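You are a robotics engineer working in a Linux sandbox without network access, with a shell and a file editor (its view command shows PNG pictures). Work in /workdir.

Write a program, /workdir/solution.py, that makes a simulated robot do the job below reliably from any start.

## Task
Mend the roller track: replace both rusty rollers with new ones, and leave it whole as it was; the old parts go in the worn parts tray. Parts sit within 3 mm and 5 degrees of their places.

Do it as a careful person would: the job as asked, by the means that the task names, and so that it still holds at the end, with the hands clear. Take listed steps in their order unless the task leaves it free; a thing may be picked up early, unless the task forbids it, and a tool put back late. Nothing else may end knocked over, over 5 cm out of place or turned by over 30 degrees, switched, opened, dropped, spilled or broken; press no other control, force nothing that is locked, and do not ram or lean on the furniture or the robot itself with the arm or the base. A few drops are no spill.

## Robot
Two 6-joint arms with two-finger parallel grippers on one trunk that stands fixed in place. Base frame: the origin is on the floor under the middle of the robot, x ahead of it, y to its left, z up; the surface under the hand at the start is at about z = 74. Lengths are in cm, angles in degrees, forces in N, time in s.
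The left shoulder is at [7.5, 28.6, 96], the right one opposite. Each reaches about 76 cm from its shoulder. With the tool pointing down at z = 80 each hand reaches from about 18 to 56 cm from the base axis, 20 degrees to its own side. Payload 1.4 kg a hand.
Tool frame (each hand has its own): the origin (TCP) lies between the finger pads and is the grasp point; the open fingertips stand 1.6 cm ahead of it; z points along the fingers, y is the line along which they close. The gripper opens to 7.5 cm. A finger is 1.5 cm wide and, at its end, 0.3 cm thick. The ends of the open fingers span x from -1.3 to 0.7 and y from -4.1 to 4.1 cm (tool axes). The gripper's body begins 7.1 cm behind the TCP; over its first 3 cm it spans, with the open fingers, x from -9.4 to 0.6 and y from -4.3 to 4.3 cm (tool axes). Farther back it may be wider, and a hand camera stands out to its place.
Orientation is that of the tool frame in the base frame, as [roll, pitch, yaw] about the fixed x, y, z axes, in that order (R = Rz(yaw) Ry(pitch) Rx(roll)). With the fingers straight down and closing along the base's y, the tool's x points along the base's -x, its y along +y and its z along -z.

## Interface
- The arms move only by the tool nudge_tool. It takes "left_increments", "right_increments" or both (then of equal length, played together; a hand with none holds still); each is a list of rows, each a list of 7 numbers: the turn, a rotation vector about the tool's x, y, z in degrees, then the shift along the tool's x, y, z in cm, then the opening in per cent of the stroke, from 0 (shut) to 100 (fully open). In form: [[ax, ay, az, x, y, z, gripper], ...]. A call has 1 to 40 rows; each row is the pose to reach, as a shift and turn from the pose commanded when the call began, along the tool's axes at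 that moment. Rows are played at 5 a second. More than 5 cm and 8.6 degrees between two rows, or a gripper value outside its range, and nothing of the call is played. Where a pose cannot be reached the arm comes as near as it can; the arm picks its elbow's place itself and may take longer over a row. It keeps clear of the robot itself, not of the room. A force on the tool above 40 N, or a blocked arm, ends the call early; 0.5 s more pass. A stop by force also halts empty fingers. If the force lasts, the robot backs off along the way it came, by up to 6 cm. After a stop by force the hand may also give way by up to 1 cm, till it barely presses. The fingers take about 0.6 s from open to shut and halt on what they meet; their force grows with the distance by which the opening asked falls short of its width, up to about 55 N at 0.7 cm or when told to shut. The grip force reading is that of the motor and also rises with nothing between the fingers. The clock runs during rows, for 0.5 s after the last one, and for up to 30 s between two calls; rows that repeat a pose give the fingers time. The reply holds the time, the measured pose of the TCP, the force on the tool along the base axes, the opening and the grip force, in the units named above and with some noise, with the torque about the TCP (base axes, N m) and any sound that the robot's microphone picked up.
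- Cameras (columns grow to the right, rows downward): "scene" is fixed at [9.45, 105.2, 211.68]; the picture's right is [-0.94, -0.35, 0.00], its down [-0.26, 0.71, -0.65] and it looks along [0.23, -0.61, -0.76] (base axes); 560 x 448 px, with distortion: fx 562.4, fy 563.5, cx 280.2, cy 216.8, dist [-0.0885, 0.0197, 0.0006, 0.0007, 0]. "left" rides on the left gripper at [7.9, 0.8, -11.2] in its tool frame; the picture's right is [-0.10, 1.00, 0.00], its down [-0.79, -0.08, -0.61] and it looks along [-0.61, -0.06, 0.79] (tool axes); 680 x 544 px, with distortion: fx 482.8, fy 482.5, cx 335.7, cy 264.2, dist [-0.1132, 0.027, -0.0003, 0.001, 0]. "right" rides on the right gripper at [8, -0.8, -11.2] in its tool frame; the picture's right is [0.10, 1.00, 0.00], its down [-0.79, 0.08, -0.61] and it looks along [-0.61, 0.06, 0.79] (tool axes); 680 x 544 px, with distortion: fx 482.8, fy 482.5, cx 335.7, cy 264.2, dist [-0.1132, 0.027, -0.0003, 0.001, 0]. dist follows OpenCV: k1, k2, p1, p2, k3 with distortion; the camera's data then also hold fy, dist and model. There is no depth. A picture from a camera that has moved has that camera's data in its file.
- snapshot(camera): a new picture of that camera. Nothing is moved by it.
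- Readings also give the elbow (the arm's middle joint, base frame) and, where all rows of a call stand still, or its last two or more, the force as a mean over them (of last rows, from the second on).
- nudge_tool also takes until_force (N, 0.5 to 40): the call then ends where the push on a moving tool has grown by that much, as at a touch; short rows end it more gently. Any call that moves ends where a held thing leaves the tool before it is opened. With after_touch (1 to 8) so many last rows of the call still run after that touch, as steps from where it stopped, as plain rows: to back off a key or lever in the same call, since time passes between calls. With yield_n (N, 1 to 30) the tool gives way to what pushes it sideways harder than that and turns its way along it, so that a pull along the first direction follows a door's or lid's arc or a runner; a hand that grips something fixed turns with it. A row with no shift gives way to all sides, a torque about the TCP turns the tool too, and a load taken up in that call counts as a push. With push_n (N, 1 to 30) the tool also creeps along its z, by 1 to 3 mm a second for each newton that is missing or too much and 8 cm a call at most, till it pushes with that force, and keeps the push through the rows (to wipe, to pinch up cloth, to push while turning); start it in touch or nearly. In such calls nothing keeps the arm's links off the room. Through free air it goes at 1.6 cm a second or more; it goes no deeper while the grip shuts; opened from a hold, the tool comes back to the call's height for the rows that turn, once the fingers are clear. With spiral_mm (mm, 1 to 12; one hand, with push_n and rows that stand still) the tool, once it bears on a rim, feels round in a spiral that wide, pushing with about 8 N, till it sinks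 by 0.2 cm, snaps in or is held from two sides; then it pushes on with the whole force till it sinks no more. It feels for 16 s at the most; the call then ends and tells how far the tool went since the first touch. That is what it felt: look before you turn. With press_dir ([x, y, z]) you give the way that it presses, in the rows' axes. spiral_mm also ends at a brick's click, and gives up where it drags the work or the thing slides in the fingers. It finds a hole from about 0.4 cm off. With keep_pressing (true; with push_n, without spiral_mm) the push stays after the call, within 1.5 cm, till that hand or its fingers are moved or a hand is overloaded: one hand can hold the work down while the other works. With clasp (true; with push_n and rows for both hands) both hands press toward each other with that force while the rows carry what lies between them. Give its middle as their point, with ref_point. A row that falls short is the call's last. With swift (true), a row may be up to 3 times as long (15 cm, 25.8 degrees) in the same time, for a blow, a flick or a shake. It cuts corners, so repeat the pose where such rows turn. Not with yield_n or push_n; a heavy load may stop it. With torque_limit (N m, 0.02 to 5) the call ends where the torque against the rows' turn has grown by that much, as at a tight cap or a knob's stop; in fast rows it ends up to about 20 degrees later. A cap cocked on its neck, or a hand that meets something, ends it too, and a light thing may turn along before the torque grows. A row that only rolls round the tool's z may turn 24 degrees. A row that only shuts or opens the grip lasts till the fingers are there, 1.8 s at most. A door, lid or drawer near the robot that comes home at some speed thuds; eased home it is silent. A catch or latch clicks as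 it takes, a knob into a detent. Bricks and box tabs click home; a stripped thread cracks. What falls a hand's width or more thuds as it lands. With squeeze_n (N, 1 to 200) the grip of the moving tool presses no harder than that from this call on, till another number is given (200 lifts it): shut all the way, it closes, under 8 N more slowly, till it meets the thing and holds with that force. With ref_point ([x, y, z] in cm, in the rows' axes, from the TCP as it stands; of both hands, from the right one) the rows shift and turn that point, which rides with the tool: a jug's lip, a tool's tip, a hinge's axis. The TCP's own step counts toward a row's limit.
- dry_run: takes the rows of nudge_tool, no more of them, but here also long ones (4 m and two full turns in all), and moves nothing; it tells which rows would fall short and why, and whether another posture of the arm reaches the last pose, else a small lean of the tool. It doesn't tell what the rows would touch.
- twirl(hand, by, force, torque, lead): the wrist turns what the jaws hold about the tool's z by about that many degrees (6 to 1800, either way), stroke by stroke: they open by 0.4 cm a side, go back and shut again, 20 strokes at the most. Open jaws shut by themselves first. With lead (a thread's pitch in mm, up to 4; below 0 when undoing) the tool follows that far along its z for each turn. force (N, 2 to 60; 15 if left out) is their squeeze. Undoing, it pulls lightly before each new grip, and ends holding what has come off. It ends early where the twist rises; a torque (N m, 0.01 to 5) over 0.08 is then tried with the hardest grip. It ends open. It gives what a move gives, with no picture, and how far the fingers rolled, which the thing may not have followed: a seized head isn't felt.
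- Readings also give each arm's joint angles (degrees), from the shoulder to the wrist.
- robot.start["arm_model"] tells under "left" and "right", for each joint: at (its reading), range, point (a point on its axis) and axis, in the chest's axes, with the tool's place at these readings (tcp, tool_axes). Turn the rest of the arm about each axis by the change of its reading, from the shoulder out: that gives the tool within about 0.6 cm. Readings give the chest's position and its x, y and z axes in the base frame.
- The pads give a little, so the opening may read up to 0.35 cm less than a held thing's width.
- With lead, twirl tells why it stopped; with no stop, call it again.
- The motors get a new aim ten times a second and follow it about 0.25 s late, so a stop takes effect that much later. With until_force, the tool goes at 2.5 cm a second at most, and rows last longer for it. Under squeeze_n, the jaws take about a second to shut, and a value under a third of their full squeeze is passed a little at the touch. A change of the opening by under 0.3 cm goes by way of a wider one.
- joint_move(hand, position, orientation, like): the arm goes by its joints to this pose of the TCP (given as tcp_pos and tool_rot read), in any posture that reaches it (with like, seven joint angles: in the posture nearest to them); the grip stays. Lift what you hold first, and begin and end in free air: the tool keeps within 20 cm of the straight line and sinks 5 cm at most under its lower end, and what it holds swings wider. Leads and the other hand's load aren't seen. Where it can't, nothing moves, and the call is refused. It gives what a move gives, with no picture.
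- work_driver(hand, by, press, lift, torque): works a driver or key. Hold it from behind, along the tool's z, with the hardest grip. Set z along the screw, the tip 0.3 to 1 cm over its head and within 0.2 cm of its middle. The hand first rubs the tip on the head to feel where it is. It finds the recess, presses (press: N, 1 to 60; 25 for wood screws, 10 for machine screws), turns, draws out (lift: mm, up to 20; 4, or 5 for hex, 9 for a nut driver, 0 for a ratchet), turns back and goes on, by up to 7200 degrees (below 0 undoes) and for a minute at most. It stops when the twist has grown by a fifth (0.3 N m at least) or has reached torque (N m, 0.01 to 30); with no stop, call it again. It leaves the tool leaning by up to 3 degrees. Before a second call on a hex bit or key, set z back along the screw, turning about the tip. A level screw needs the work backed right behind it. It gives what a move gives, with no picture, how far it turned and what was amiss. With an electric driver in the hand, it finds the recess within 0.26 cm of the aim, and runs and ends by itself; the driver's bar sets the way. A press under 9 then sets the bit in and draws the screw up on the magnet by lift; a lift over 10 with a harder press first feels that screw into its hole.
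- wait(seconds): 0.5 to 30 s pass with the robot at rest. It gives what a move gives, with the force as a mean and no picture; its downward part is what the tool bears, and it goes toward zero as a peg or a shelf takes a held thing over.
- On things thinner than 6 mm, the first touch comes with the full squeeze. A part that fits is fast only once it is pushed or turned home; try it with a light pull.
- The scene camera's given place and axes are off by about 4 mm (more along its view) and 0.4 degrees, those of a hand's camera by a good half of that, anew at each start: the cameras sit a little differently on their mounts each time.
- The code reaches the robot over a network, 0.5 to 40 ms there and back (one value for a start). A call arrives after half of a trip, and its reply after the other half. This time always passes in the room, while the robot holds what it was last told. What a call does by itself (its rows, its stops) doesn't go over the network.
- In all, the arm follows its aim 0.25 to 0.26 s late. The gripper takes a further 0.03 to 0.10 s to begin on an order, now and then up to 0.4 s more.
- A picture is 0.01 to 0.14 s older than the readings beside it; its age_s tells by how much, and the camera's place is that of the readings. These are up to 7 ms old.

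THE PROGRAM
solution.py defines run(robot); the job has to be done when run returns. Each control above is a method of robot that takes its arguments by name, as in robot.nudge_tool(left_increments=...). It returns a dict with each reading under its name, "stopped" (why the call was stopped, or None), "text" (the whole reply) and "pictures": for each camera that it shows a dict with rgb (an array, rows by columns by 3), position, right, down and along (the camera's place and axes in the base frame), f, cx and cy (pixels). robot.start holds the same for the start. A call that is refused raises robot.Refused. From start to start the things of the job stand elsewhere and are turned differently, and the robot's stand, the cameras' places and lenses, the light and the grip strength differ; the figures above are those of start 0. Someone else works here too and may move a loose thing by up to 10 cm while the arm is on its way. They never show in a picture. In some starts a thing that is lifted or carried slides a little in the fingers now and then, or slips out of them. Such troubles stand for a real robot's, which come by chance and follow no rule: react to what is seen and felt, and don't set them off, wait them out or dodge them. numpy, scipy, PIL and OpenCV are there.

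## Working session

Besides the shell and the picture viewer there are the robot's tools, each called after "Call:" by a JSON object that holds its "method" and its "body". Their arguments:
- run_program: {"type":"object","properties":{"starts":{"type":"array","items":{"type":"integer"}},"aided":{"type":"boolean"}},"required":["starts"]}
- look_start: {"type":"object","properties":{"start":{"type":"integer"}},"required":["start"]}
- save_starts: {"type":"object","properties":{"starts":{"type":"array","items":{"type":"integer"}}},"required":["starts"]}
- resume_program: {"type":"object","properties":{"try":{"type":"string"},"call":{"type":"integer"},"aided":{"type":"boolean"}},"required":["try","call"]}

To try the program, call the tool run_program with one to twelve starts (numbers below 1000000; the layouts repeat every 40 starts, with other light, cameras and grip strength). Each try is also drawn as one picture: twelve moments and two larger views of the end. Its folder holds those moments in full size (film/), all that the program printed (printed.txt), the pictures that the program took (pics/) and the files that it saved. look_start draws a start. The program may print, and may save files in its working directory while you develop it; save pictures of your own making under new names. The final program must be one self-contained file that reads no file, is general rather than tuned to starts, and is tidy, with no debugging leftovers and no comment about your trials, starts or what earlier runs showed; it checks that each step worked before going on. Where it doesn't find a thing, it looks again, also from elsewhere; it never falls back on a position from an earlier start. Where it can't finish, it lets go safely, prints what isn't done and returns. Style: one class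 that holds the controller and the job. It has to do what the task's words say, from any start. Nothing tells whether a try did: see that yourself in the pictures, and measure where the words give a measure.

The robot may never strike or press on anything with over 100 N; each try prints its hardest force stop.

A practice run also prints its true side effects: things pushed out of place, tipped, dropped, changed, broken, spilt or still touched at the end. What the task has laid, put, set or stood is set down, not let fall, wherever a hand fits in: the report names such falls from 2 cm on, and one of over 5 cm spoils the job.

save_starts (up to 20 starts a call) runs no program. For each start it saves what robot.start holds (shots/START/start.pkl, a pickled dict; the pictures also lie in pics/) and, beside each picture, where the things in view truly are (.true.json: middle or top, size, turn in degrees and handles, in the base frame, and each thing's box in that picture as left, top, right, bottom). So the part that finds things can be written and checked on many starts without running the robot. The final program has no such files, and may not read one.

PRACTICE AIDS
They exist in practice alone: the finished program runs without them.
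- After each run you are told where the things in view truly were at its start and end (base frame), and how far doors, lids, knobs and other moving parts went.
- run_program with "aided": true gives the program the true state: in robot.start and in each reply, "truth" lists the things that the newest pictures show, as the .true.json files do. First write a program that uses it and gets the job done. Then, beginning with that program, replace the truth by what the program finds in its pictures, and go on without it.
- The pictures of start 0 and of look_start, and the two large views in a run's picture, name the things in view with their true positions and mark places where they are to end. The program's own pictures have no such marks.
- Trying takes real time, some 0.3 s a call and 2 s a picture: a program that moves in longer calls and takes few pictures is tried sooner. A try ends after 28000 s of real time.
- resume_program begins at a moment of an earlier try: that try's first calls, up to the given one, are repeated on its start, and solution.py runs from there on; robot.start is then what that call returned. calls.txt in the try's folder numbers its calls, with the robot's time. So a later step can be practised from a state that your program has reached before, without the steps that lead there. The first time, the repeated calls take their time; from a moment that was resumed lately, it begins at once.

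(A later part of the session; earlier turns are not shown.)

```bash
cd /workdir/runs; grep -v '^  move' 007_start0/printed.txt | cut -c1-150 | head -135 | awk '!/^  part/ || /sup (0.[6-9]|1)/'
```

```text
  track 1 [-0.36 -0.81 -0.57  2.06 -2.08  0.26] sup 0.82 703
search the track (42, -6) [49.1  -7.76 74.  ]
slots [7, 2, 7, 2, 7]
  tray 2 [-0.36 -0.19 -0.22 -1.62  2.16 -0.84] sup 0.80 114 [0.03 0.03 0.06 0.49 0.27 0.16]
lane 3.8 []
search the tray (42, -40) [ 47.12 -45.15  73.78]
PICK right 1 [40.27 -7.8  79.8 ] -89.73814732508056 [3.7 0.  0.9] -20.0
  track 3 [-0.23  0.01  0.38 -0.3  -0.57  0.  ] sup 0.72 349
  track 4 [-0.03  0.05 -0.   -0.04  0.05 -0.08] sup 0.73 293
LAY [-14.83 -15.53   1.18] 0.0
  load [ 0.08 -0.02 -0.   -0.01 -0.18  0.13] sup 0.76 50 [0.06 0.02 0.05 0.96 0.21 0.07] (0, 0)
PICK right 2 [49.07 -1.16 77.8 ] -179.73814732508058 [0.  0.  0.3] -29.999999999999996
  track 6 [ 0.85 -0.79  0.38  0.13  0.47 -0.33] sup 0.83 319
  track 7 [ 0.04 -0.04  0.03 -0.02  0.02  0.01] sup 0.79 247
  load [-0.02 -0.01 -0.03  0.   -0.1  -0.05] sup 0.44 24 [0.06 0.02 0.03 0.01 0.15 0.15] (-2.2, -15)
  tray 8 [ 1.13 -0.48 -0.25  0.95  2.06  0.13] sup 0.91 51 [0.11 0.02 0.08 0.66 0.46 0.23]
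  tray 9 [-0.28 -0.01 -0.74 -1.48  1.67 -0.03] sup 0.82 79 [0.06 0.03 0.06 0.56 0.32 0.19]
lane -3.080527431414171 []
search the tray [ 46.04 -44.55] [ 46.72 -44.48  73.26]
PICK right 2 [ 49.13 -14.36  77.8 ] -179.73814732508058 [0.  0.  0.3] -29.999999999999996
  track 10 [-0.24 -0.17 -0.09 -0.77 -0.32  0.39] sup 0.84 349
  track 11 [-0.03  0.05  0.02 -0.08 -0.13 -0.02] sup 0.78 274
  load [-0.02 -0.01 -0.41 -0.   -3.78  0.03] sup 0.34 20 [0.06 0.01 0.04 0.01 0.19 0.12] (-2.2, -15)
  tray 12 [ 0.29 -0.48  0.78  0.06  1.91 -0.93] sup 0.92 59 [0.14 0.03 0.03 0.78 0.24 0.17]
  tray 13 [-1.1   0.15 -0.46 -1.32 -0.4  -1.12] sup 0.98 86 [0.14 0.03 0.07 0.57 0.55 0.19]
lane -5.0 []
search the tray [ 46.51 -43.95] [ 45.92 -44.24  73.54]
  part 14 [47.06 23.9  76.17] [ 0.51 -0.46 -0.53  0.    0.13 -0.36] sup 0.96 86
  part 14 [40.6  25.33 76.24] [-0.15 -0.13 -0.46  0.   -0.28 -0.12] sup 0.97 87
search a roller [40. 28.] [40.6  25.33 76.24]
option 3 right -11.725274484123268
option 1 left 12.0
  track 15 [ 0.42  0.38  0.15  3.02  3.29 -1.92] sup 0.14 100
search the track [49.1  -7.76] None
  track 16 [-1.12  0.99  0.54  2.3   2.22 -3.81] sup 0.11 86
  track 16 [ 0.42  0.36 -0.1  -1.27  0.13  0.69] sup 0.81 540
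search the track (56, -11) [49.1  -7.76 74.  ]
  part 17 [46.66 25.94 76.23] [ 1.08 -0.37 -0.47  0.   -2.15  4.19] sup 0.93 71
  part 17 [40.14 27.42 76.38] [-0.05 -0.16 -0.32 -0.   -1.57 -0.29] sup 0.98 93
search a roller [40.6  25.33] [40.14 27.42 76.38]
option 3 right 5.9249343878093725
PICK right 7 [40.14 27.42 76.38] -102.29405142996823 [0.  0.  0.3] -42.0
  part 18 [38.91 27.49 78.14] [ 0.14 -1.22  1.76 -0.    0.64 -0.17] sup 0.69 29
  part 19 [38.88 27.86 77.84] [-0.33 -0.11 -0.3  -0.    0.18 -0.25] sup 0.70 30
  track 20 [ 0.07 -0.15  0.03  0.08  0.01 -0.29] sup 0.82 225
  load [-0.25 -0.   -0.06  0.    0.32  0.  ] sup 0.92 12 [0.04 0.05 0.24 0.01 1.99 0.42] (0, 0)
  track 21 [ 0.    0.08 -0.02 -0.09 -0.14 -0.09] sup 0.76 227
  load [-0.3  -0.   -0.06  0.    0.23  0.02] sup 0.83 10 [0.04 0.05 0.25 0.01 2.11 0.42] (0, 0)
  tips [  0.35   6.42   4.35   0.37 -11.29   8.56]
  tips [ 0.04  7.59  2.89  0.07 -9.97  7.67]
  track 22 [ 0.06 -0.08 -0.01  0.    0.03  0.02] sup 0.77 201
  load [-0.32  0.   -0.02  0.    0.1   0.02] sup 0.83 10 [0.04 0.05 0.26 0.01 2.18 0.43] (0, 0)
  tips [ -0.02   7.54   3.03   0.06 -10.04   7.73]
  track 23 [-0.08  0.22  0.11  0.1  -0.01  0.32] sup 0.82 246
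  load [-0.25 -0.   -0.03 -0.   -0.07  0.03] sup 1.00 12 [0.04 0.05 0.25 0.01 2.11 0.42] (0, 0)
  track 24 [-0.07  0.09 -0.1  -0.07  0.03 -0.04] sup 0.77 231
  load [-0.28 -0.   -0.01  0.    0.09  0.03] sup 0.92 11 [0.04 0.05 0.26 0.01 2.18 0.43] (0, 0)
  tips [  0.11   6.39   4.58   0.08 -11.33   8.75]
  tips [ 0.05  7.7   3.08  0.1  -9.87  7.81]
  track 25 [ 0.14 -0.32 -0.03  0.01 -0.02 -0.27] sup 0.78 207
  load [-0.3  -0.   -0.01  0.    0.06  0.03] sup 0.83 10 [0.04 0.05 0.26 0.01 2.18 0.43] (0, 0)
  tips [ -0.34   7.53   3.05  -0.21 -10.04   7.78]
  track 26 [-0.11  0.22  0.14  0.05 -0.02  0.31] sup 0.83 246
  load [-0.25 -0.   -0.02 -0.   -0.02  0.01] sup 0.92 11 [0.04 0.05 0.26 0.01 2.18 0.43] (0, 0)
  track 27 [-0.04  0.09 -0.12 -0.06  0.03 -0.03] sup 0.76 232
  load [-0.27 -0.   -0.01  0.    0.02  0.03] sup 0.75 9 [0.04 0.05 0.26 0.01 2.18 0.43] (0, 0)
  tips [  0.07   6.35   4.55   0.11 -11.37   8.74]
  tips [ 0.09  7.73  2.9   0.12 -9.83  7.69]
  track 28 [ 0.15 -0.3  -0.04 -0.05 -0.05 -0.25] sup 0.79 208
  load [-0.3  -0.   -0.02  0.    0.04  0.03] sup 0.83 10 [0.04 0.05 0.26 0.01 2.18 0.43] (0, 0)
  tips [ -0.16   7.53   3.12   0.   -10.04   7.86]
  track 29 [-0.09  0.23  0.17  0.12  0.03  0.29] sup 0.81 238
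  load [-0.25 -0.01 -0.11  0.    0.31  0.01] sup 0.92 11 [0.04 0.05 0.25 0.01 2.11 0.42] (0, 0)
  track 30 [-0.04  0.06 -0.13 -0.07  0.07 -0.1 ] sup 0.74 231
  load [-0.26 -0.01 -0.09  0.    0.44  0.02] sup 0.75 9 [0.04 0.05 0.25 0.01 2.12 0.43] (0, 0)
  tips [  0.03   6.26   4.66   0.03 -11.47   8.77]
  tips [ 0.09  7.76  3.07  0.06 -9.79  7.88]
  track 31 [ 0.15 -0.32 -0.03  0.01 -0.12 -0.22] sup 0.78 205
  load [-0.27 -0.01 -0.11  0.    0.32  0.03] sup 0.83 10 [0.04 0.05 0.25 0.01 2.11 0.42] (0, 0)
  tips [ -0.12   7.55   3.17  -0.07 -10.01   7.94]
  track 32 [-0.1   0.23  0.15  0.06  0.03  0.33] sup 0.83 244
  load [-0.25 -0.01 -0.1   0.    0.31  0.01] sup 0.92 11 [0.04 0.05 0.25 0.01 2.11 0.42] (0, 0)
  track 33 [-0.03  0.05 -0.1  -0.06  0.07 -0.08] sup 0.76 227
  load [-0.27 -0.   -0.09  0.    0.42  0.01] sup 0.83 10 [0.04 0.05 0.25 0.01 2.12 0.43] (0, 0)
  tips [  0.09   6.5    4.72   0.03 -11.23   8.82]
  tips [ 0.12  7.75  2.94  0.11 -9.79  7.78]
  track 34 [ 0.13 -0.29 -0.06 -0.02 -0.09 -0.24] sup 0.75 197
  load [-0.29 -0.   -0.11  0.    0.27  0.02] sup 0.92 11 [0.04 0.05 0.25 0.01 2.11 0.42] (0, 0)
  tips [ -0.1    7.55   3.02   0.04 -10.     7.84]
Trouble: the roller does not go into its slot
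  track 35 [-0.09  0.18  0.06  0.06  0.11  0.32] sup 0.81 218
  load [-0.26 -0.01 -0.11 -0.    0.16 -0.01] sup 0.85 11 [0.04 0.05 0.25 0.01 2.07 0.42] (0, 0)
  track 36 [-0.04  0.13 -0.02 -0.05 -0.08 -0.08] sup 0.78 231
  load [-0.27 -0.   -0.09  0.    0.41  0.01] sup 0.92 11 [0.04 0.05 0.25 0.01 2.11 0.42] (0, 0)
  tips [  0.09   6.52   4.46   0.07 -11.19   8.64]
  tips [ 0.12  7.71  2.92  0.17 -9.83  7.78]
  track 37 [ 0.14 -0.31 -0.02 -0.02 -0.03 -0.25] sup 0.76 201
  load [-0.28 -0.   -0.09  0.    0.17  0.04] sup 0.92 11 [0.04 0.05 0.25 0.01 2.11 0.42] (0, 0)
  tips [ -0.19   7.57   3.09  -0.02 -10.     7.86]
  track 38 [-0.12  0.23  0.13  0.08 -0.    0.33] sup 0.82 245
  load [-0.26 -0.   -0.07  0.    0.24  0.01] sup 0.92 11 [0.04 0.05 0.25 0.01 2.11 0.42] (0, 0)
  track 39 [-0.    0.11 -0.12 -0.08  0.03 -0.06] sup 0.76 231
  load [-0.27 -0.   -0.06  0.    0.29  0.02] sup 0.92 11 [0.04 0.05 0.25 0.01 2.11 0.42] (0, 0)
  tips [  0.13   6.38   4.62   0.1  -11.33   8.82]
  tips [ 0.16  7.73  2.88  0.18 -9.82  7.71]
  track 40 [ 0.13 -0.35 -0.03  0.02 -0.04 -0.21] sup 0.77 201
  load [-0.27 -0.   -0.08  0.    0.15  0.04] sup 0.83 10 [0.04 0.05 0.25 0.01 2.11 0.42] (0, 0)
  tips [ -0.2    7.56   3.07  -0.07 -10.01   7.82]
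  track 41 [-0.13  0.23  0.15  0.05 -0.02  0.26] sup 0.83 242
  load [-0.29 -0.01 -0.28  0.    0.54  0.07] sup 0.75 12 [0.04 0.05 0.23 0.01 1.97 0.42] (0, 0)
  track 42 [-0.03  0.06 -0.12 -0.06  0.1  -0.07] sup 0.75 223
  load [-0.28  0.    0.31 -0.   -1.37  0.03] sup 0.48 10 [0.04 0.05 0.04 0.01 0.31 0.42] (-2.2, -15)
  tips [  0.2    6.56   4.61   0.17 -11.16   8.75]
  tips [ 0.14  7.76  2.95  0.19 -9.8   7.76]
  track 43 [ 0.15 -0.31 -0.02  0.05 -0.09 -0.15] sup 0.80 210
  load [-0.35 -0.   -0.3   0.    0.21  0.05] sup 0.83 15 [0.05 0.05 0.05 0.01 0.38 0.41] (0, 0)
  tips [-0.08  7.57  3.21 -0.   -9.99  7.98]
  track 44 [-0.12  0.23  0.16  0.03  0.01  0.21] sup 0.82 241
  load [ 0.15 -0.12 -0.38  0.    2.2   0.29] sup 0.55 12 [0.04 0.04 0.04 0.01 0.32 0.33] (-2.2, -15)
  track 45 [-0.02  0.09 -0.13 -0.03  0.04  0.07] sup 0.71 213
```

```bash
cd /workdir/dev; ls -la; cat mk.sh; cat p0_dev.py; cat p1_geom.py
```

```text
total 208
drwxr-xr-x 2 agent agent  4096 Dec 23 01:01 .
drwxr-xr-x 8 agent agent  4096 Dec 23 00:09 ..
-rw-r--r-- 1 agent agent  2241 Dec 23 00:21 calib.py
-rw-r--r-- 1 agent agent   922 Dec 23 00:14 col.py
-rw-r--r-- 1 agent agent  1961 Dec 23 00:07 common.py
-rw-r--r-- 1 agent agent   727 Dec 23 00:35 dv.py
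-rw-r--r-- 1 agent agent  1172 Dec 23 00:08 e1.py
-rw-r--r-- 1 agent agent   876 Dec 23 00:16 e2.py
-rw-r--r-- 1 agent agent   763 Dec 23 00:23 e3.py
-rw-r--r-- 1 agent agent  1363 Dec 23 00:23 kin_part.py
-rw-r--r-- 1 agent agent   154 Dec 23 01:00 mk.sh
-rw-r--r-- 1 agent agent   694 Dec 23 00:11 mont.py
-rw-r--r-- 1 agent agent   177 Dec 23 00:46 mv.py
-rw-r--r-- 1 agent agent  1103 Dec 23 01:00 p0_dev.py
-rw-r--r-- 1 agent agent 11335 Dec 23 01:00 p1_geom.py
-rw-r--r-- 1 agent agent 11726 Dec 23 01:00 p2_vis.py
-rw-r--r-- 1 agent agent  8891 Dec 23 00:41 p3_core.py
-rw-r--r-- 1 agent agent 34867 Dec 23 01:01 p3_job.py
-rw-r--r-- 1 agent agent  1019 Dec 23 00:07 reach.py
-rw-r--r-- 1 agent agent  1345 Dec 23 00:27 reach2.py
-rw-r--r-- 1 agent agent   706 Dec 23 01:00 rp.py
-rw-r--r-- 1 agent agent  1547 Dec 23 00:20 t1.py
-rw-r--r-- 1 agent agent   882 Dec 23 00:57 t10.py
-rw-r--r-- 1 agent agent  1125 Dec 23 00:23 t2.py
-rw-r--r-- 1 agent agent   829 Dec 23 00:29 t3.py
-rw-r--r-- 1 agent agent   977 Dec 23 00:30 t4.py
-rw-r--r-- 1 agent agent   392 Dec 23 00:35 t5.py
-rw-r--r-- 1 agent agent  1461 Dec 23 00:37 t6.py
-rw-r--r-- 1 agent agent   484 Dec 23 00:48 t7.py
-rw-r--r-- 1 agent agent   297 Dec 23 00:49 t8.py
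-rw-r--r-- 1 agent agent  1320 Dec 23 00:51 t9.py
-rw-r--r-- 1 agent agent 15115 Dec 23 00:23 vis.py
-rw-r--r-- 1 agent agent  5739 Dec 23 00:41 x1.py
-rw-r--r-- 1 agent agent  2161 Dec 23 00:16 xlib.py
cd /workdir/dev; cat p1_geom.py p2_vis.py p0_dev.py p3_job.py $@ > ../solution.py; python3 -c "
import sys;sys.path.insert(0,'/workdir');import solution"
import pickle  # DEV
np.set_printoptions(precision=2, suppress=True, linewidth=250)  # DEV
shown = []  # DEV
def log(*a):  # DEV
    print(*a)  # DEV
def draw(v):  # DEV
    im = (255 * (v.rgb / 255) ** .8).astype(np.uint8)[:, :, ::-1].copy()  # DEV
    cv2.drawContours(im, cv2.findContours(1 - v.free, cv2.RETR_LIST, cv2.CHAIN_APPROX_SIMPLE)[0], -1, (255, 0, 255), 1)  # DEV
    for px, good in getattr(v, 'marks', []):  # DEV
        for p, g in zip(px, good): cv2.circle(im, tuple(int(t) for t in p * 16), 18, (0, 255, 0) if g else (0, 0, 255), -1, cv2.LINE_AA, 4)  # DEV
    return im  # DEV
class Recorder:  # DEV
    def __init__(s, robot): s.robot, s.start, s.Refused, s.calls = robot, robot.start, robot.Refused, []  # DEV
    def __getattr__(s, name):  # DEV
        def call(**kw):  # DEV
            r = getattr(s.robot, name)(**kw); s.calls.append((name, kw, r)); return r  # DEV
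        return call  # DEV
    def save(s):  # DEV
        pickle.dump((s.start, s.calls), open('log.pkl', 'wb'))  # DEV
        for k, v in enumerate(shown): cv2.imwrite('v%03d.jpg' % (k + 1), draw(v))  # DEV
from types import SimpleNamespace

import cv2
import numpy as np
from scipy.spatial.transform import Rotation

X, Y, Z = np.eye(3)

# Materials and their rough colours.
BENCH, TEAL, RUST, WOOD, RED, BLUE, BLACK, STEEL, GREY = range(9)
PAINT = np.array([[85, 105, 135], [80, 195, 190], [135, 78, 52], [185, 150, 105], [195, 65, 60],
                  [20, 45, 105], [38, 38, 42], [170, 178, 190], [150, 160, 170]], float)

# Sizes in cm. The track's frame: x along it to the robot's right, y away from the robot, z up.
BENCH_Z = 74.0
SPACING = 6.6
BAR_IN, BAR_OUT, BAR_TOP = 7.82, 9.9, 4.62
RAIL_Y, RAIL_Z = 8.83, 5.8
RAIL_HALF = np.array([16.97, 0.93, 1.18])
PIN_X, PIN_HEIGHT = 9.9, 1.38
RADIUS, BODY, AXLE, AXLE_Z = 2.0, 7.2, 9.1, 3.8
NEAR, FAR = -1, 1
TRAY_HALF, TRAY_RIM, TRAY_FLOOR = np.array([12.0, 8.5]), 4.0, 0.4

# The arms: degrees that each joint gives per N cm, and the tool's height for crossing the bench.
SOFTNESS = np.array([0.0072, 0.0072, 0.0072, 0.058, 0.058, 0.058])
CROSSING_Z = BENCH_Z + 12.5

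# The cells of maps of the bench.
CELL = 0.5
GRID = np.dstack(np.broadcast_arrays(*np.ogrid[10:85:CELL, -75:70:CELL], BENCH_Z))

# A finger's outline as the hand camera sees it: tool x, distance out from the pad, tool z.
FINGER = np.array([[-4.25, 0, -3.45], [-0.55, 0, 1.7], [0.8, 0, 1.4], [0.8, 0.18, 1.2], [0.8, 0.61, -1.35],
                   [0.8, 2.18, -5.1], [0.8, 2.35, -5.6], [0.8, 2.35, -6.4], [-3.0, 2.3, -6.6], [-5.5, 0, -6.6]])


# ---------------------------------------------------------------- poses and kinematics

def unit(v):
    return v / (np.linalg.norm(v, axis=-1, keepdims=True) + 1e-12)


def pose(p=(0, 0, 0), R=None):
    T = np.eye(4)
    T[:3, 3] = p
    if R is not None:
        T[:3, :3] = R
    return T


def turn(axis, degrees):
    return cv2.Rodrigues(np.asarray(axis, float) * np.radians(degrees))[0]


def rotation(axes):
    """The rotation whose columns are nearest to these three axes."""
    return Rotation.from_matrix(np.transpose(axes)).as_matrix()


def angles(R):
    """The rotation vector of R in degrees."""
    return np.degrees(Rotation.from_matrix(R).as_rotvec())


def inverse(T):
    return pose(-T[:3, :3].T @ T[:3, 3], T[:3, :3].T)


def apply(T, points):
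    return np.asarray(points, float) @ T[:3, :3].T + T[:3, 3]


def shifted(T, by):
    return pose(T[:3, 3] + by, T[:3, :3])


def nudged(T, d):
    """T moved by d: a shift (cm) and a turn (degrees) about its own origin, both in outer axes."""
    return pose(T[:3, 3] + d[:3], turn(d[3:], 1) @ T[:3, :3])


def gap(T, target):
    """The d for which nudged(T, d) is target."""
    return np.r_[target[:3, 3] - T[:3, 3], angles(target[:3, :3] @ T[:3, :3].T)]


def heading(v):
    return np.degrees(np.arctan2(v[1], v[0]))


def flat(x, y, z, yaw):
    return pose((x, y, z), turn(Z, yaw))


def upright(T):
    """T rolled about its x axis till its y axis is level."""
    y = unit(np.cross(Z, T[:3, 0]))
    return pose(T[:3, 3], np.c_[T[:3, 0], y, np.cross(T[:3, 0], y)])


def facing(T, direction):
    """T, or T turned half round about its z axis, whichever has its x axis along the direction."""
    return T if T[:3, 0] @ direction >= 0 else T @ flat(0, 0, 0, 180)


def apart(a, b):
    return np.linalg.norm(np.subtract(a[:2], b[:2]))


def between(poses, step, swing):
    """The poses of a path after its first, at most step cm and swing degrees apart."""
    out = []
    for a, b in zip(poses, poses[1:]):
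        d = gap(a, b)
        n = int(np.ceil(max(np.linalg.norm(d[:3]) / step, np.linalg.norm(d[3:]) / swing, 1)))
        out += [nudged(a, d * k / n) for k in range(1, n + 1)]
    return out


def forward(arm, q):
    """The tool's pose at joint angles q, and its Jacobian per degree."""
    T, points, axes = np.eye(4), [], []
    for point, axis, angle in zip(arm.points, arm.axes, q - arm.at):
        points.append(apply(T, point))
        axes.append(T[:3, :3] @ axis)
        R = turn(axis, angle)
        T = T @ pose(point - R @ point, R)
    T = T @ arm.tool_at
    return T, np.vstack([np.radians(np.cross(axes, T[:3, 3] - points)).T, np.transpose(axes)])


def solve(arm, target, q, margin=1.0):
    """Joint angles near q for a tool pose, and by how much they miss it."""
    weight = np.array([1, 1, 1, 0.3, 0.3, 0.3])
    last = np.inf
    for _ in range(40):
        T, J = forward(arm, q)
        error = gap(T, target) * weight
        miss = np.linalg.norm(error)
        if miss < 0.003 or abs(last - miss) < 0.002 * miss:
            break
        J, last = J * weight[:, None], miss
        dq = np.linalg.solve(J.T @ J + 3e-4 * np.eye(6), J.T @ error)
        q = np.clip(q + dq / max(1, np.abs(dq).max() / 20), arm.low + margin, arm.high - margin)
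    return q, miss


# ---------------------------------------------------------------- solid models

def prism(outline, y0, y1, paint):
    """A convex outline in (x, z), counter-clockwise, drawn out along y."""
    a = np.array([[x, y0, z] for x, z in outline], float)
    b = a + Y * (y1 - y0)
    a1, b1 = np.roll(a, -1, 0), np.roll(b, -1, 0)
    normals = np.vstack([unit(np.cross(Y, a1 - a)), -Y, Y])
    planes = np.c_[normals, (normals * np.vstack([a, a[0], b[0]])).sum(1)]
    edges = np.concatenate([np.stack(ends, 1) for ends in ((a, a1), (b, b1), (a, b))])
    return dict(planes=planes, edges=edges, paint=paint)


def box(x0, x1, y0, y1, z0, z1, paint):
    return prism([(x0, z0), (x1, z0), (x1, z1), (x0, z1)], y0, y1, paint)


def rod(a, b, radius, paint, **extra):
    return dict(ends=np.array([a, b], float), radius=radius, paint=paint, **extra)


def placed(solids, T):
    out = []
    for solid in solids:
        if 'planes' in solid:
            normals = solid['planes'][:, :3] @ T[:3, :3].T
            planes = np.c_[normals, solid['planes'][:, 3] + normals @ T[:3, 3]]
            out.append(dict(solid, planes=planes, edges=apply(T, solid['edges'])))
        else:
            out.append(dict(solid, ends=apply(T, solid['ends'])))
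    return out


def rail_model():
    x, y, z = RAIL_HALF
    holes = [rod((at, 0, z - 0.01), (at, 0, z + 0.01), 0.365, BLACK, rims=[1]) for at in (-PIN_X, PIN_X)]
    return [box(-x, x, -y, y, -z, z, TEAL)] + holes


def roller_model(paint):
    return [rod(-BODY * X, BODY * X, RADIUS, paint), rod(-7.32 * X, 7.32 * X, 1.95, BLACK, mute=True),
            rod(-AXLE * X, AXLE * X, 0.4, STEEL, mute=True)]


def tray_model():
    x, y = TRAY_HALF
    return [box(-x, x, -y, y, 0, TRAY_RIM, RED)]


def frame_model():
    """The two side bars, each a sill with blocks between its chamfered slots."""
    solids = []
    for y0, y1 in ((-BAR_OUT, -BAR_IN), (BAR_IN, BAR_OUT)):
        solids.append(box(-17, 17, y0, y1, 0, 3.4, GREY))
        for k in range(-3, 3):
            a, b = k * SPACING, (k + 1) * SPACING
            left = [(a + 0.65, BAR_TOP), (a + 0.44, 4.4), (a + 0.44, 3.4)] if k > -3 else [(-17, BAR_TOP), (-17, 3.4)]
            right = [(b - 0.44, 3.4), (b - 0.44, 4.4), (b - 0.65, BAR_TOP)] if k < 2 else [(17, 3.4), (17, BAR_TOP)]
            solids.append(prism(left + right, y0, y1, GREY))
    return solids


def track_model(slots, sides):
    solids = frame_model()
    for side in sides:
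        solids += placed(rail_model(), rail_pose(side))
    for slot, paint in enumerate(slots):
        if paint is not None:
            solids += placed(roller_model(paint), slot_pose(slot))
    return solids


def rail_pose(side=NEAR, height=0.0):
    return pose((0, side * RAIL_Y, RAIL_Z + height))


def slot_pose(slot, tip_y=AXLE, tip_z=AXLE_Z, tilt=0.0, aside=0.0):
    """A roller in the track's frame, given by its far tip and by how far its near end is raised."""
    R = turn(X, -tilt) @ turn(Z, -90)
    return pose(np.array([(slot - 2) * SPACING + aside, tip_y, tip_z]) + AXLE * R[:, 0], R)


def grip_pose(along, height, pitch):
    """The tool in the frame of a long part: camera over its +x end, fingers leaning toward -x."""
    return pose((along, 0, height), turn(X, 180) @ turn(Y, -pitch))


def make_part(paint, T, seat=None):
    """A rail or a roller at T; seat is its pose in the track's frame if it sits there."""
    rail = paint == TEAL
    return SimpleNamespace(paint=paint, T=T, seat=seat, model=rail_model() if rail else roller_model(paint),
                           width=1.86 if rail else 3.95, weight=2.0 if rail else 2.5, grip=None, slot=None)


def cast(solids, eye, rays):
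    """The first solid on each ray: its distance, its paint and the upward part of its normal."""
    rows = np.arange(len(rays))
    distance, paint, up = np.full(len(rays), 1e4), np.full(len(rays), BENCH), np.ones(len(rays))
    for solid in solids:
        if 'planes' in solid:
            normals, offsets = solid['planes'][:, :3], solid['planes'][:, 3]
        else:
            a, b = solid['ends']
            axis = unit(b - a)
            normals, offsets = np.array([-axis, axis]), np.array([-axis @ a, axis @ b])
        slope = rays @ normals.T + 1e-12
        t = (offsets - normals @ eye) / slope
        entries = np.where(slope < 0, t, -1e4)
        face = entries.argmax(1)
        enter, leave, rise = entries[rows, face], np.where(slope > 0, t, 1e4).min(1), normals[face, 2]
        if 'ends' in solid:
            o = eye - a - axis * ((eye - a) @ axis)
            r = rays - np.outer(rays @ axis, axis)
            rr, ro = (r * r).sum(1) + 1e-12, r @ o
            square = ro ** 2 - rr * (o @ o - solid['radius'] ** 2)
            root = np.sqrt(np.maximum(square, 0))
            t0, t1 = (-ro - root) / rr, np.where(square > 0, (-ro + root) / rr, -1e4)
            rise = np.where(t0 > enter, (o[2] + t0 * r[:, 2]) / solid['radius'], rise)
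            enter, leave = np.maximum(enter, t0), np.minimum(leave, t1)
        hit = (enter < leave) & (enter > 0) & (enter < distance)
        distance[hit], paint[hit], up[hit] = enter[hit], solid['paint'], rise[hit]
    return distance, paint, up


def along_lines(lines, step):
    """Evenly spaced points on line segments, as rows of point and direction."""
    rows = [np.zeros((0, 6))]
    for a, b in lines:
        length = np.linalg.norm(b - a)
        if length > 0.6:
            n = int(np.ceil(length / step)) + (length < 3)
            rows.append(np.c_[a + np.outer((np.arange(n) + 0.5) / n, b - a), np.tile(unit(b - a), (n, 1))])
    return np.vstack(rows)


def outline(solids, eye, step):
    """Points on the solids' edges and silhouettes, as rows of point and direction."""
    rows = []
    for solid in solids:
        if solid.get('mute'):
            continue
        if 'planes' in solid:
            rows.append(along_lines(solid['edges'], step))
            continue
        ends, radius = solid['ends'], solid['radius']
        axis = unit(ends[1] - ends[0])
        o = eye - ends[0] - axis * ((eye - ends[0]) @ axis)
        e1, e2 = unit(o), unit(np.cross(axis, o))
        c = min(radius / np.linalg.norm(o), 1)
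        rows.append(along_lines([ends + radius * (c * e1 + s * np.sqrt(1 - c * c) * e2) for s in (-1, 1)], step))
        w = np.linspace(0, 2 * np.pi, max(12, int(12 * radius / step)), endpoint=False)[:, None]
        for end in ends[solid.get('rims', [0, 1])]:
            rows.append(np.c_[end + radius * (np.cos(w) * e1 + np.sin(w) * e2), np.cos(w) * e2 - np.sin(w) * e1])
    return np.vstack(rows)
```

```bash
cd /workdir/dev; cat p2_vis.py
```

```text
# ---------------------------------------------------------------- pictures

def make_view(picture):
    """A picture with its camera, a material label for each pixel and a mask of usable pixels."""
    rgb = picture['rgb'].astype(np.float32)
    log = np.log(cv2.GaussianBlur(rgb, (0, 0), 1.0) + 8)
    red, blue = log[..., 0] - log[..., 1], log[..., 2] - log[..., 1]
    warm = (blue < -0.12) & (blue > -0.52) & (red > 0.07)
    label = np.zeros(red.shape, np.uint8)
    label[(red < -0.42) & (np.abs(blue) < 0.21)] = TEAL
    label[warm] = WOOD
    label[warm & (red > 0.12 - 0.55 * blue)] = RUST
    label[(red > 0.5 - 1.2 * blue) & (red > 0.5)] = RED
    label[(blue > 0.42) & (red < -0.2)] = BLUE
    light = log.mean(2)
    bench = (label == BENCH) & (blue - red > 0.26) & (blue > 0.08)
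    bright = light > (np.median(light[bench]) if bench.any() else 0) + 0.25
    steel = (label == BENCH) & bright & (blue > -0.12) & (red > -0.2)
    free = np.zeros_like(label)
    free[4:-4, 4:-4] = 1
    K = np.array([[picture['f'], 0, picture['cx']], [0, picture.get('fy', picture['f']), picture['cy']], [0, 0, 1]])
    return SimpleNamespace(rgb=rgb, label=label, bench=bench & ~steel, steel=steel, free=free,
                           clear=free, K=K, dist=np.array(picture.get('dist', np.zeros(5)), float),
                           T=pose(picture['position'], rotation([picture[key] for key in ('right', 'down', 'along')])))


def project(view, points):
    local = apply(inverse(view.T), points)
    x, y = (np.clip(local[..., k] / np.maximum(local[..., 2], 1e-3), -1.3, 1.3) for k in (0, 1))
    k1, k2, p1, p2, k3 = view.dist
    r2 = x * x + y * y
    gain = 1 + r2 * (k1 + r2 * (k2 + r2 * k3))
    bent = np.stack([x * gain + 2 * p1 * x * y + p2 * (r2 + 2 * x * x),
                     y * gain + p1 * (r2 + 2 * y * y) + 2 * p2 * x * y], -1)
    return bent * np.diag(view.K)[:2] + view.K[:2, 2]


def rays_of(view, pixels):
    xy = cv2.undistortPoints(np.asarray(pixels, float).reshape(-1, 1, 2), view.K, view.dist)[:, 0]
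    return unit(np.c_[xy, np.ones(len(xy))]) @ view.T[:3, :3].T


def sample(image, pixels):
    ij = np.clip(np.rint(pixels), 0, [image.shape[1] - 1, image.shape[0] - 1]).astype(int)
    return image[ij[..., 1], ij[..., 0]]


def gripper_outline(side, opening):
    """Polygons in the tool's frame that cover the gripper in its camera's picture."""
    half = opening / 2
    fingers = [(FINGER + Y * half) * [1, s, 1] for s in (-1, 1)]
    rack = [[0.8, -half - 2.2, -6.37], [0.8, 3.45 - half, -6.37], [0.8, 3.5 - half, -9], [-1, -half - 2.4, -9]]
    body = [[0.8, -3.85, -7.4], [0.8, 3.3, -7.4], [0.8, 3.7, -9], [0.8, -3.9, -9]]
    return [np.array(polygon) * [1, -side, 1] for polygon in fingers + [rack, body]]


def in_picture(view, rows):
    """Edge points that fall on usable pixels, with the pixel and the direction across the edge."""
    pixels = project(view, rows[:, :3])
    along = project(view, rows[:, :3] + 0.01 * rows[:, 3:]) - pixels
    keep = (sample(view.free, pixels) > 0) & (np.linalg.norm(along, axis=1) > 0.012)
    return rows[keep, :3], pixels[keep], unit(along[keep])[:, ::-1] * [1, -1]


def expected_edges(view, solids, others, step):
    """The solids' visible edge points, with the paints on their two sides and the change of colour."""
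    eye, scene = view.T[:3, 3], solids + others
    points, pixels, across = in_picture(view, outline(solids, eye, step))
    if len(points) == 0:
        return points, across, None, None
    depth = np.linalg.norm(points - eye, axis=1)
    sides = [cast(scene, eye, rays_of(view, pixels + s * across)) for s in (-1.5, 1.5)]
    colours = [PAINT[paint] * np.where(np.isin(paint, (STEEL, RED)), 1, 0.5 + 0.5 * np.clip(up, 0, 1))[:, None]
               for _, paint, up in sides]
    change = colours[1] - colours[0]
    keep = ((cast(scene, eye, unit(points - eye))[0] > depth - 0.12) & (np.linalg.norm(change, axis=1) > 22)
            & (np.minimum(sides[0][0], sides[1][0]) > depth - 1.0))
    return points[keep], across[keep], change[keep], np.c_[sides[0][1], sides[1][1]][keep]


def seen_edges(view, pixels, across, change, paints, reach):
    """For each expected edge point, the offsets (px) and scores of the likeliest edges across it."""
    steps = np.arange(-reach - 4, reach + 5)
    line = pixels[:, None] + steps[None, :, None] * across[:, None]
    profile = sum(cv2.remap(view.rgb, (line + k * (across[:, ::-1] * [1, -1])[:, None]).astype(np.float32), None,
                            cv2.INTER_LINEAR, borderMode=cv2.BORDER_REPLICATE) for k in (-1.5, 0, 1.5)) / 3
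    slope = cv2.filter2D(profile, -1, np.array([[-1, -2, 0, 2, 1]], np.float32) / 8)
    size, light = np.linalg.norm(slope, axis=2), profile.mean(2) + 5
    label, free = sample(view.label, line), sample(view.free, line)

    def at(values, k=0):
        return values[:, 4 + k:len(steps) - 4 + k]

    agreement = (at(slope) * unit(change)[:, None]).sum(2) / (at(size) + 1e-6)
    score = np.clip((at(size) - 1.5) / 6, 0, 1) * np.clip(2 * agreement + 0.2, 0, 1)
    score *= (at(size) >= at(size, -1)) & (at(size) > at(size, 1)) & (at(free, -2) & at(free, 2) > 0)
    if paints is not None:
        for paint, k in zip(paints.T, (-3, 3)):
            wanted = np.where(paint >= BLACK, BENCH, paint)[:, None]
            score *= np.where(at(label, k) == wanted, 1, np.where(wanted == BENCH, 0.15, 0.04))
    bend = np.minimum(at(size, -1) - 2 * at(size) + at(size, 1), -1e-6)
    bloom = 0.47 * (at(light, 3) - at(light, -3)) / (at(light, 3) + at(light, -3))
    offset = steps[4:-4] + 0.5 * (at(size, -1) - at(size, 1)) / bend + bloom
    best = np.argsort(-score, axis=1)[:, :6]
    return np.take_along_axis(offset, best, 1), np.take_along_axis(score, best, 1)


def align(view, edges_at, T, spread, reach):
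    """Moves a body's pose T till its edges, given by edges_at(pose, step), lie on the picture's.

    spread says how far off T may be: along (cm) and about (degrees) its own axes.
    """
    def moved(d):
        return T @ nudged(np.eye(4), d)

    prior, d = np.diag(1 / np.square(spread)), np.zeros(6)
    for r in [reach] + [r for r in (22, 12, 6, 4) if r < reach]:
        points, across, change, paints = edges_at(moved(d), 1.0 if r > 12 else 0.55)
        if len(points) < 8:
            return SimpleNamespace(T=T, d=0 * d, support=0.0, count=0, sigma=np.array(spread, float))
        pixels, local = project(view, points), apply(inverse(moved(d)), points)
        offset, score = seen_edges(view, pixels, across, change, paints, r)
        J = np.stack([((project(view, apply(moved(d + 1e-3 * e), local)) - pixels) * across).sum(1) / 1e-3
                      for e in np.eye(6)], 1)
        move = np.zeros(6)
        for width in np.geomspace(r / 1.6, max(r / 6, 0.6), 8):
            share = score * np.exp(-0.5 * ((offset - (J @ move)[:, None]) / width) ** 2)
            share /= share.sum(1, keepdims=True) + 0.12
            found = share.sum(1)
            target = (share * offset).sum(1) / (found + 1e-9)
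            weight = found / (2 * max(width, 0.8)) ** 2
            normal = J.T @ (J * weight[:, None]) + prior
            move = np.linalg.solve(normal, J.T @ (weight * target) - prior @ d)
        d = d + move
    good = (found > 0.5) & (np.abs(target - J @ move) < 1.3)
    view.marks = getattr(view, 'marks', []) + [(pixels, good)]  # DEV
    return SimpleNamespace(T=moved(d), d=d, support=good.mean(), count=int(good.sum()),
                           sigma=np.sqrt(np.diag(np.linalg.inv(normal))))


def fit(view, model, T, spread, reach=30, others=()):
    """The pose near T at which a solid model matches the picture; others may hide parts of it."""
    return align(view, lambda at, step: expected_edges(view, placed(model, at), list(others), step), T, spread, reach)


def fit_gripper(view, tool, side, opening):
    """The tool's pose from the fingers' dark outline in their own camera's picture."""
    left, right, rack, body = gripper_outline(side, opening)
    lines = [(f[k], f[k + 1])[::s] for f, s in ((left, -1), (right, 1)) for k in (0, 3, 4)]
    lines += [(rack[1] + side * 2 * Y, rack[1] + side * 0.4 * Y), (body[1] + side * 3.5 * Y, body[1] + side * 1.8 * Y)]

    def edges_at(at, step):
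        rows = along_lines([apply(at, line) for line in lines], step / 3)
        points, _, across = in_picture(view, rows)
        return points, across, np.full((len(points), 3), -side * 1.0), None

    return align(view, edges_at, tool, [0.25, 0.25, 0.25, 0.2, 0.2, 0.2], 30)


def hide_gripper(view, tool, side, opening):
    mask = np.zeros_like(view.free)
    for polygon in gripper_outline(side, opening):
        ring = along_lines(zip(polygon, np.roll(polygon, -1, 0)), 0.2)[:, :3]
        for points in (polygon, ring):
            cv2.fillPoly(mask, [np.rint(project(view, apply(tool, points))).astype(np.int32)], 1)
    view.free[cv2.dilate(mask, cv2.getStructuringElement(cv2.MORPH_ELLIPSE, (7, 7))) > 0] = 0


def hide_solids(view, solids):
    points = outline(solids, view.T[:3, 3], 1.0)[:, :3]
    hull = cv2.convexHull(np.rint(project(view, points)).astype(np.int32))
    view.clear = cv2.fillConvexPoly(view.free.copy(), hull, 0)


def material(view, paint):
    return view.steel if paint == STEEL else view.label == paint


def from_above(view, mask, height):
    """A mask of the picture laid out on GRID, as if all that it shows lay at this height."""
    pixels = project(view, GRID + Z * height).astype(np.float32)
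    return cv2.remap((mask * view.clear).astype(np.float32), pixels, None, cv2.INTER_LINEAR)


def within(points, T, half):
    return (np.abs(apply(inverse(T), points)[..., :2]) <= half).all(-1)


def stamp(yaw, half, offsets=(0,)):
    """Rectangles side by side, as a kernel for maps on GRID."""
    n = int(np.hypot(half[0], half[1] + max(offsets)) / CELL) + 1
    cells = np.dstack([*np.mgrid[-n:n + 1, -n:n + 1] * CELL, np.zeros((2 * n + 1, 2 * n + 1))])
    return np.any([within(cells, flat(0, 0, 0, yaw) @ pose(y * Y), half) for y in offsets], 0).astype(np.float32)


def matches(view, paint, height, half, offsets=(0,), least=0.3):
    """Level poses, best first, at which rectangles of that material stand out in the picture."""
    hit, seen = from_above(view, material(view, paint), height), from_above(view, view.clear, height)
    yaws, scores = np.arange(-90, 90, 4), []
    for yaw in yaws:
        kernels = [stamp(yaw, np.add(half, more), offsets) for more in (0, 0.8, 2.0)]
        core, inner, outer = (cv2.filter2D(image, -1, kernel, borderType=cv2.BORDER_CONSTANT)
                              for image, kernel in zip((1.6 * hit - 0.6 * seen, hit, hit), kernels))
        scores.append(core / kernels[0].sum() - (outer - inner) / (kernels[2].sum() - kernels[1].sum()))
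    best, way, out = np.max(scores, 0), np.argmax(scores, 0), []
    while best.max() > least and len(out) < 8:
        cell = np.unravel_index(best.argmax(), best.shape)
        out.append(pose(GRID[cell] + Z * height, turn(Z, yaws[way[cell]])))
        view.scores = getattr(view, 'scores', []) + [best.max()]  # DEV
        best[within(GRID, out[-1], (half[0], 3))] = 0
    return out


def slot_paints(view, track):
    """What the picture shows in each of the track's slots: RUST, STEEL or None."""
    paints = []
    for slot in range(5):
        pixels = project(view, apply(track @ slot_pose(slot), np.mgrid[-6:6:13j, -1:1:5j, 1:1:1j].reshape(3, -1).T))
        seen = sample(view.clear, pixels) > 0
        share = {paint: sample(material(view, paint), pixels)[seen].sum() / max(seen.sum(), 8) for paint in (RUST, STEEL)}
        paints.append(max(share, key=share.get) if max(share.values()) > 0.3 else None)
    return paints
```

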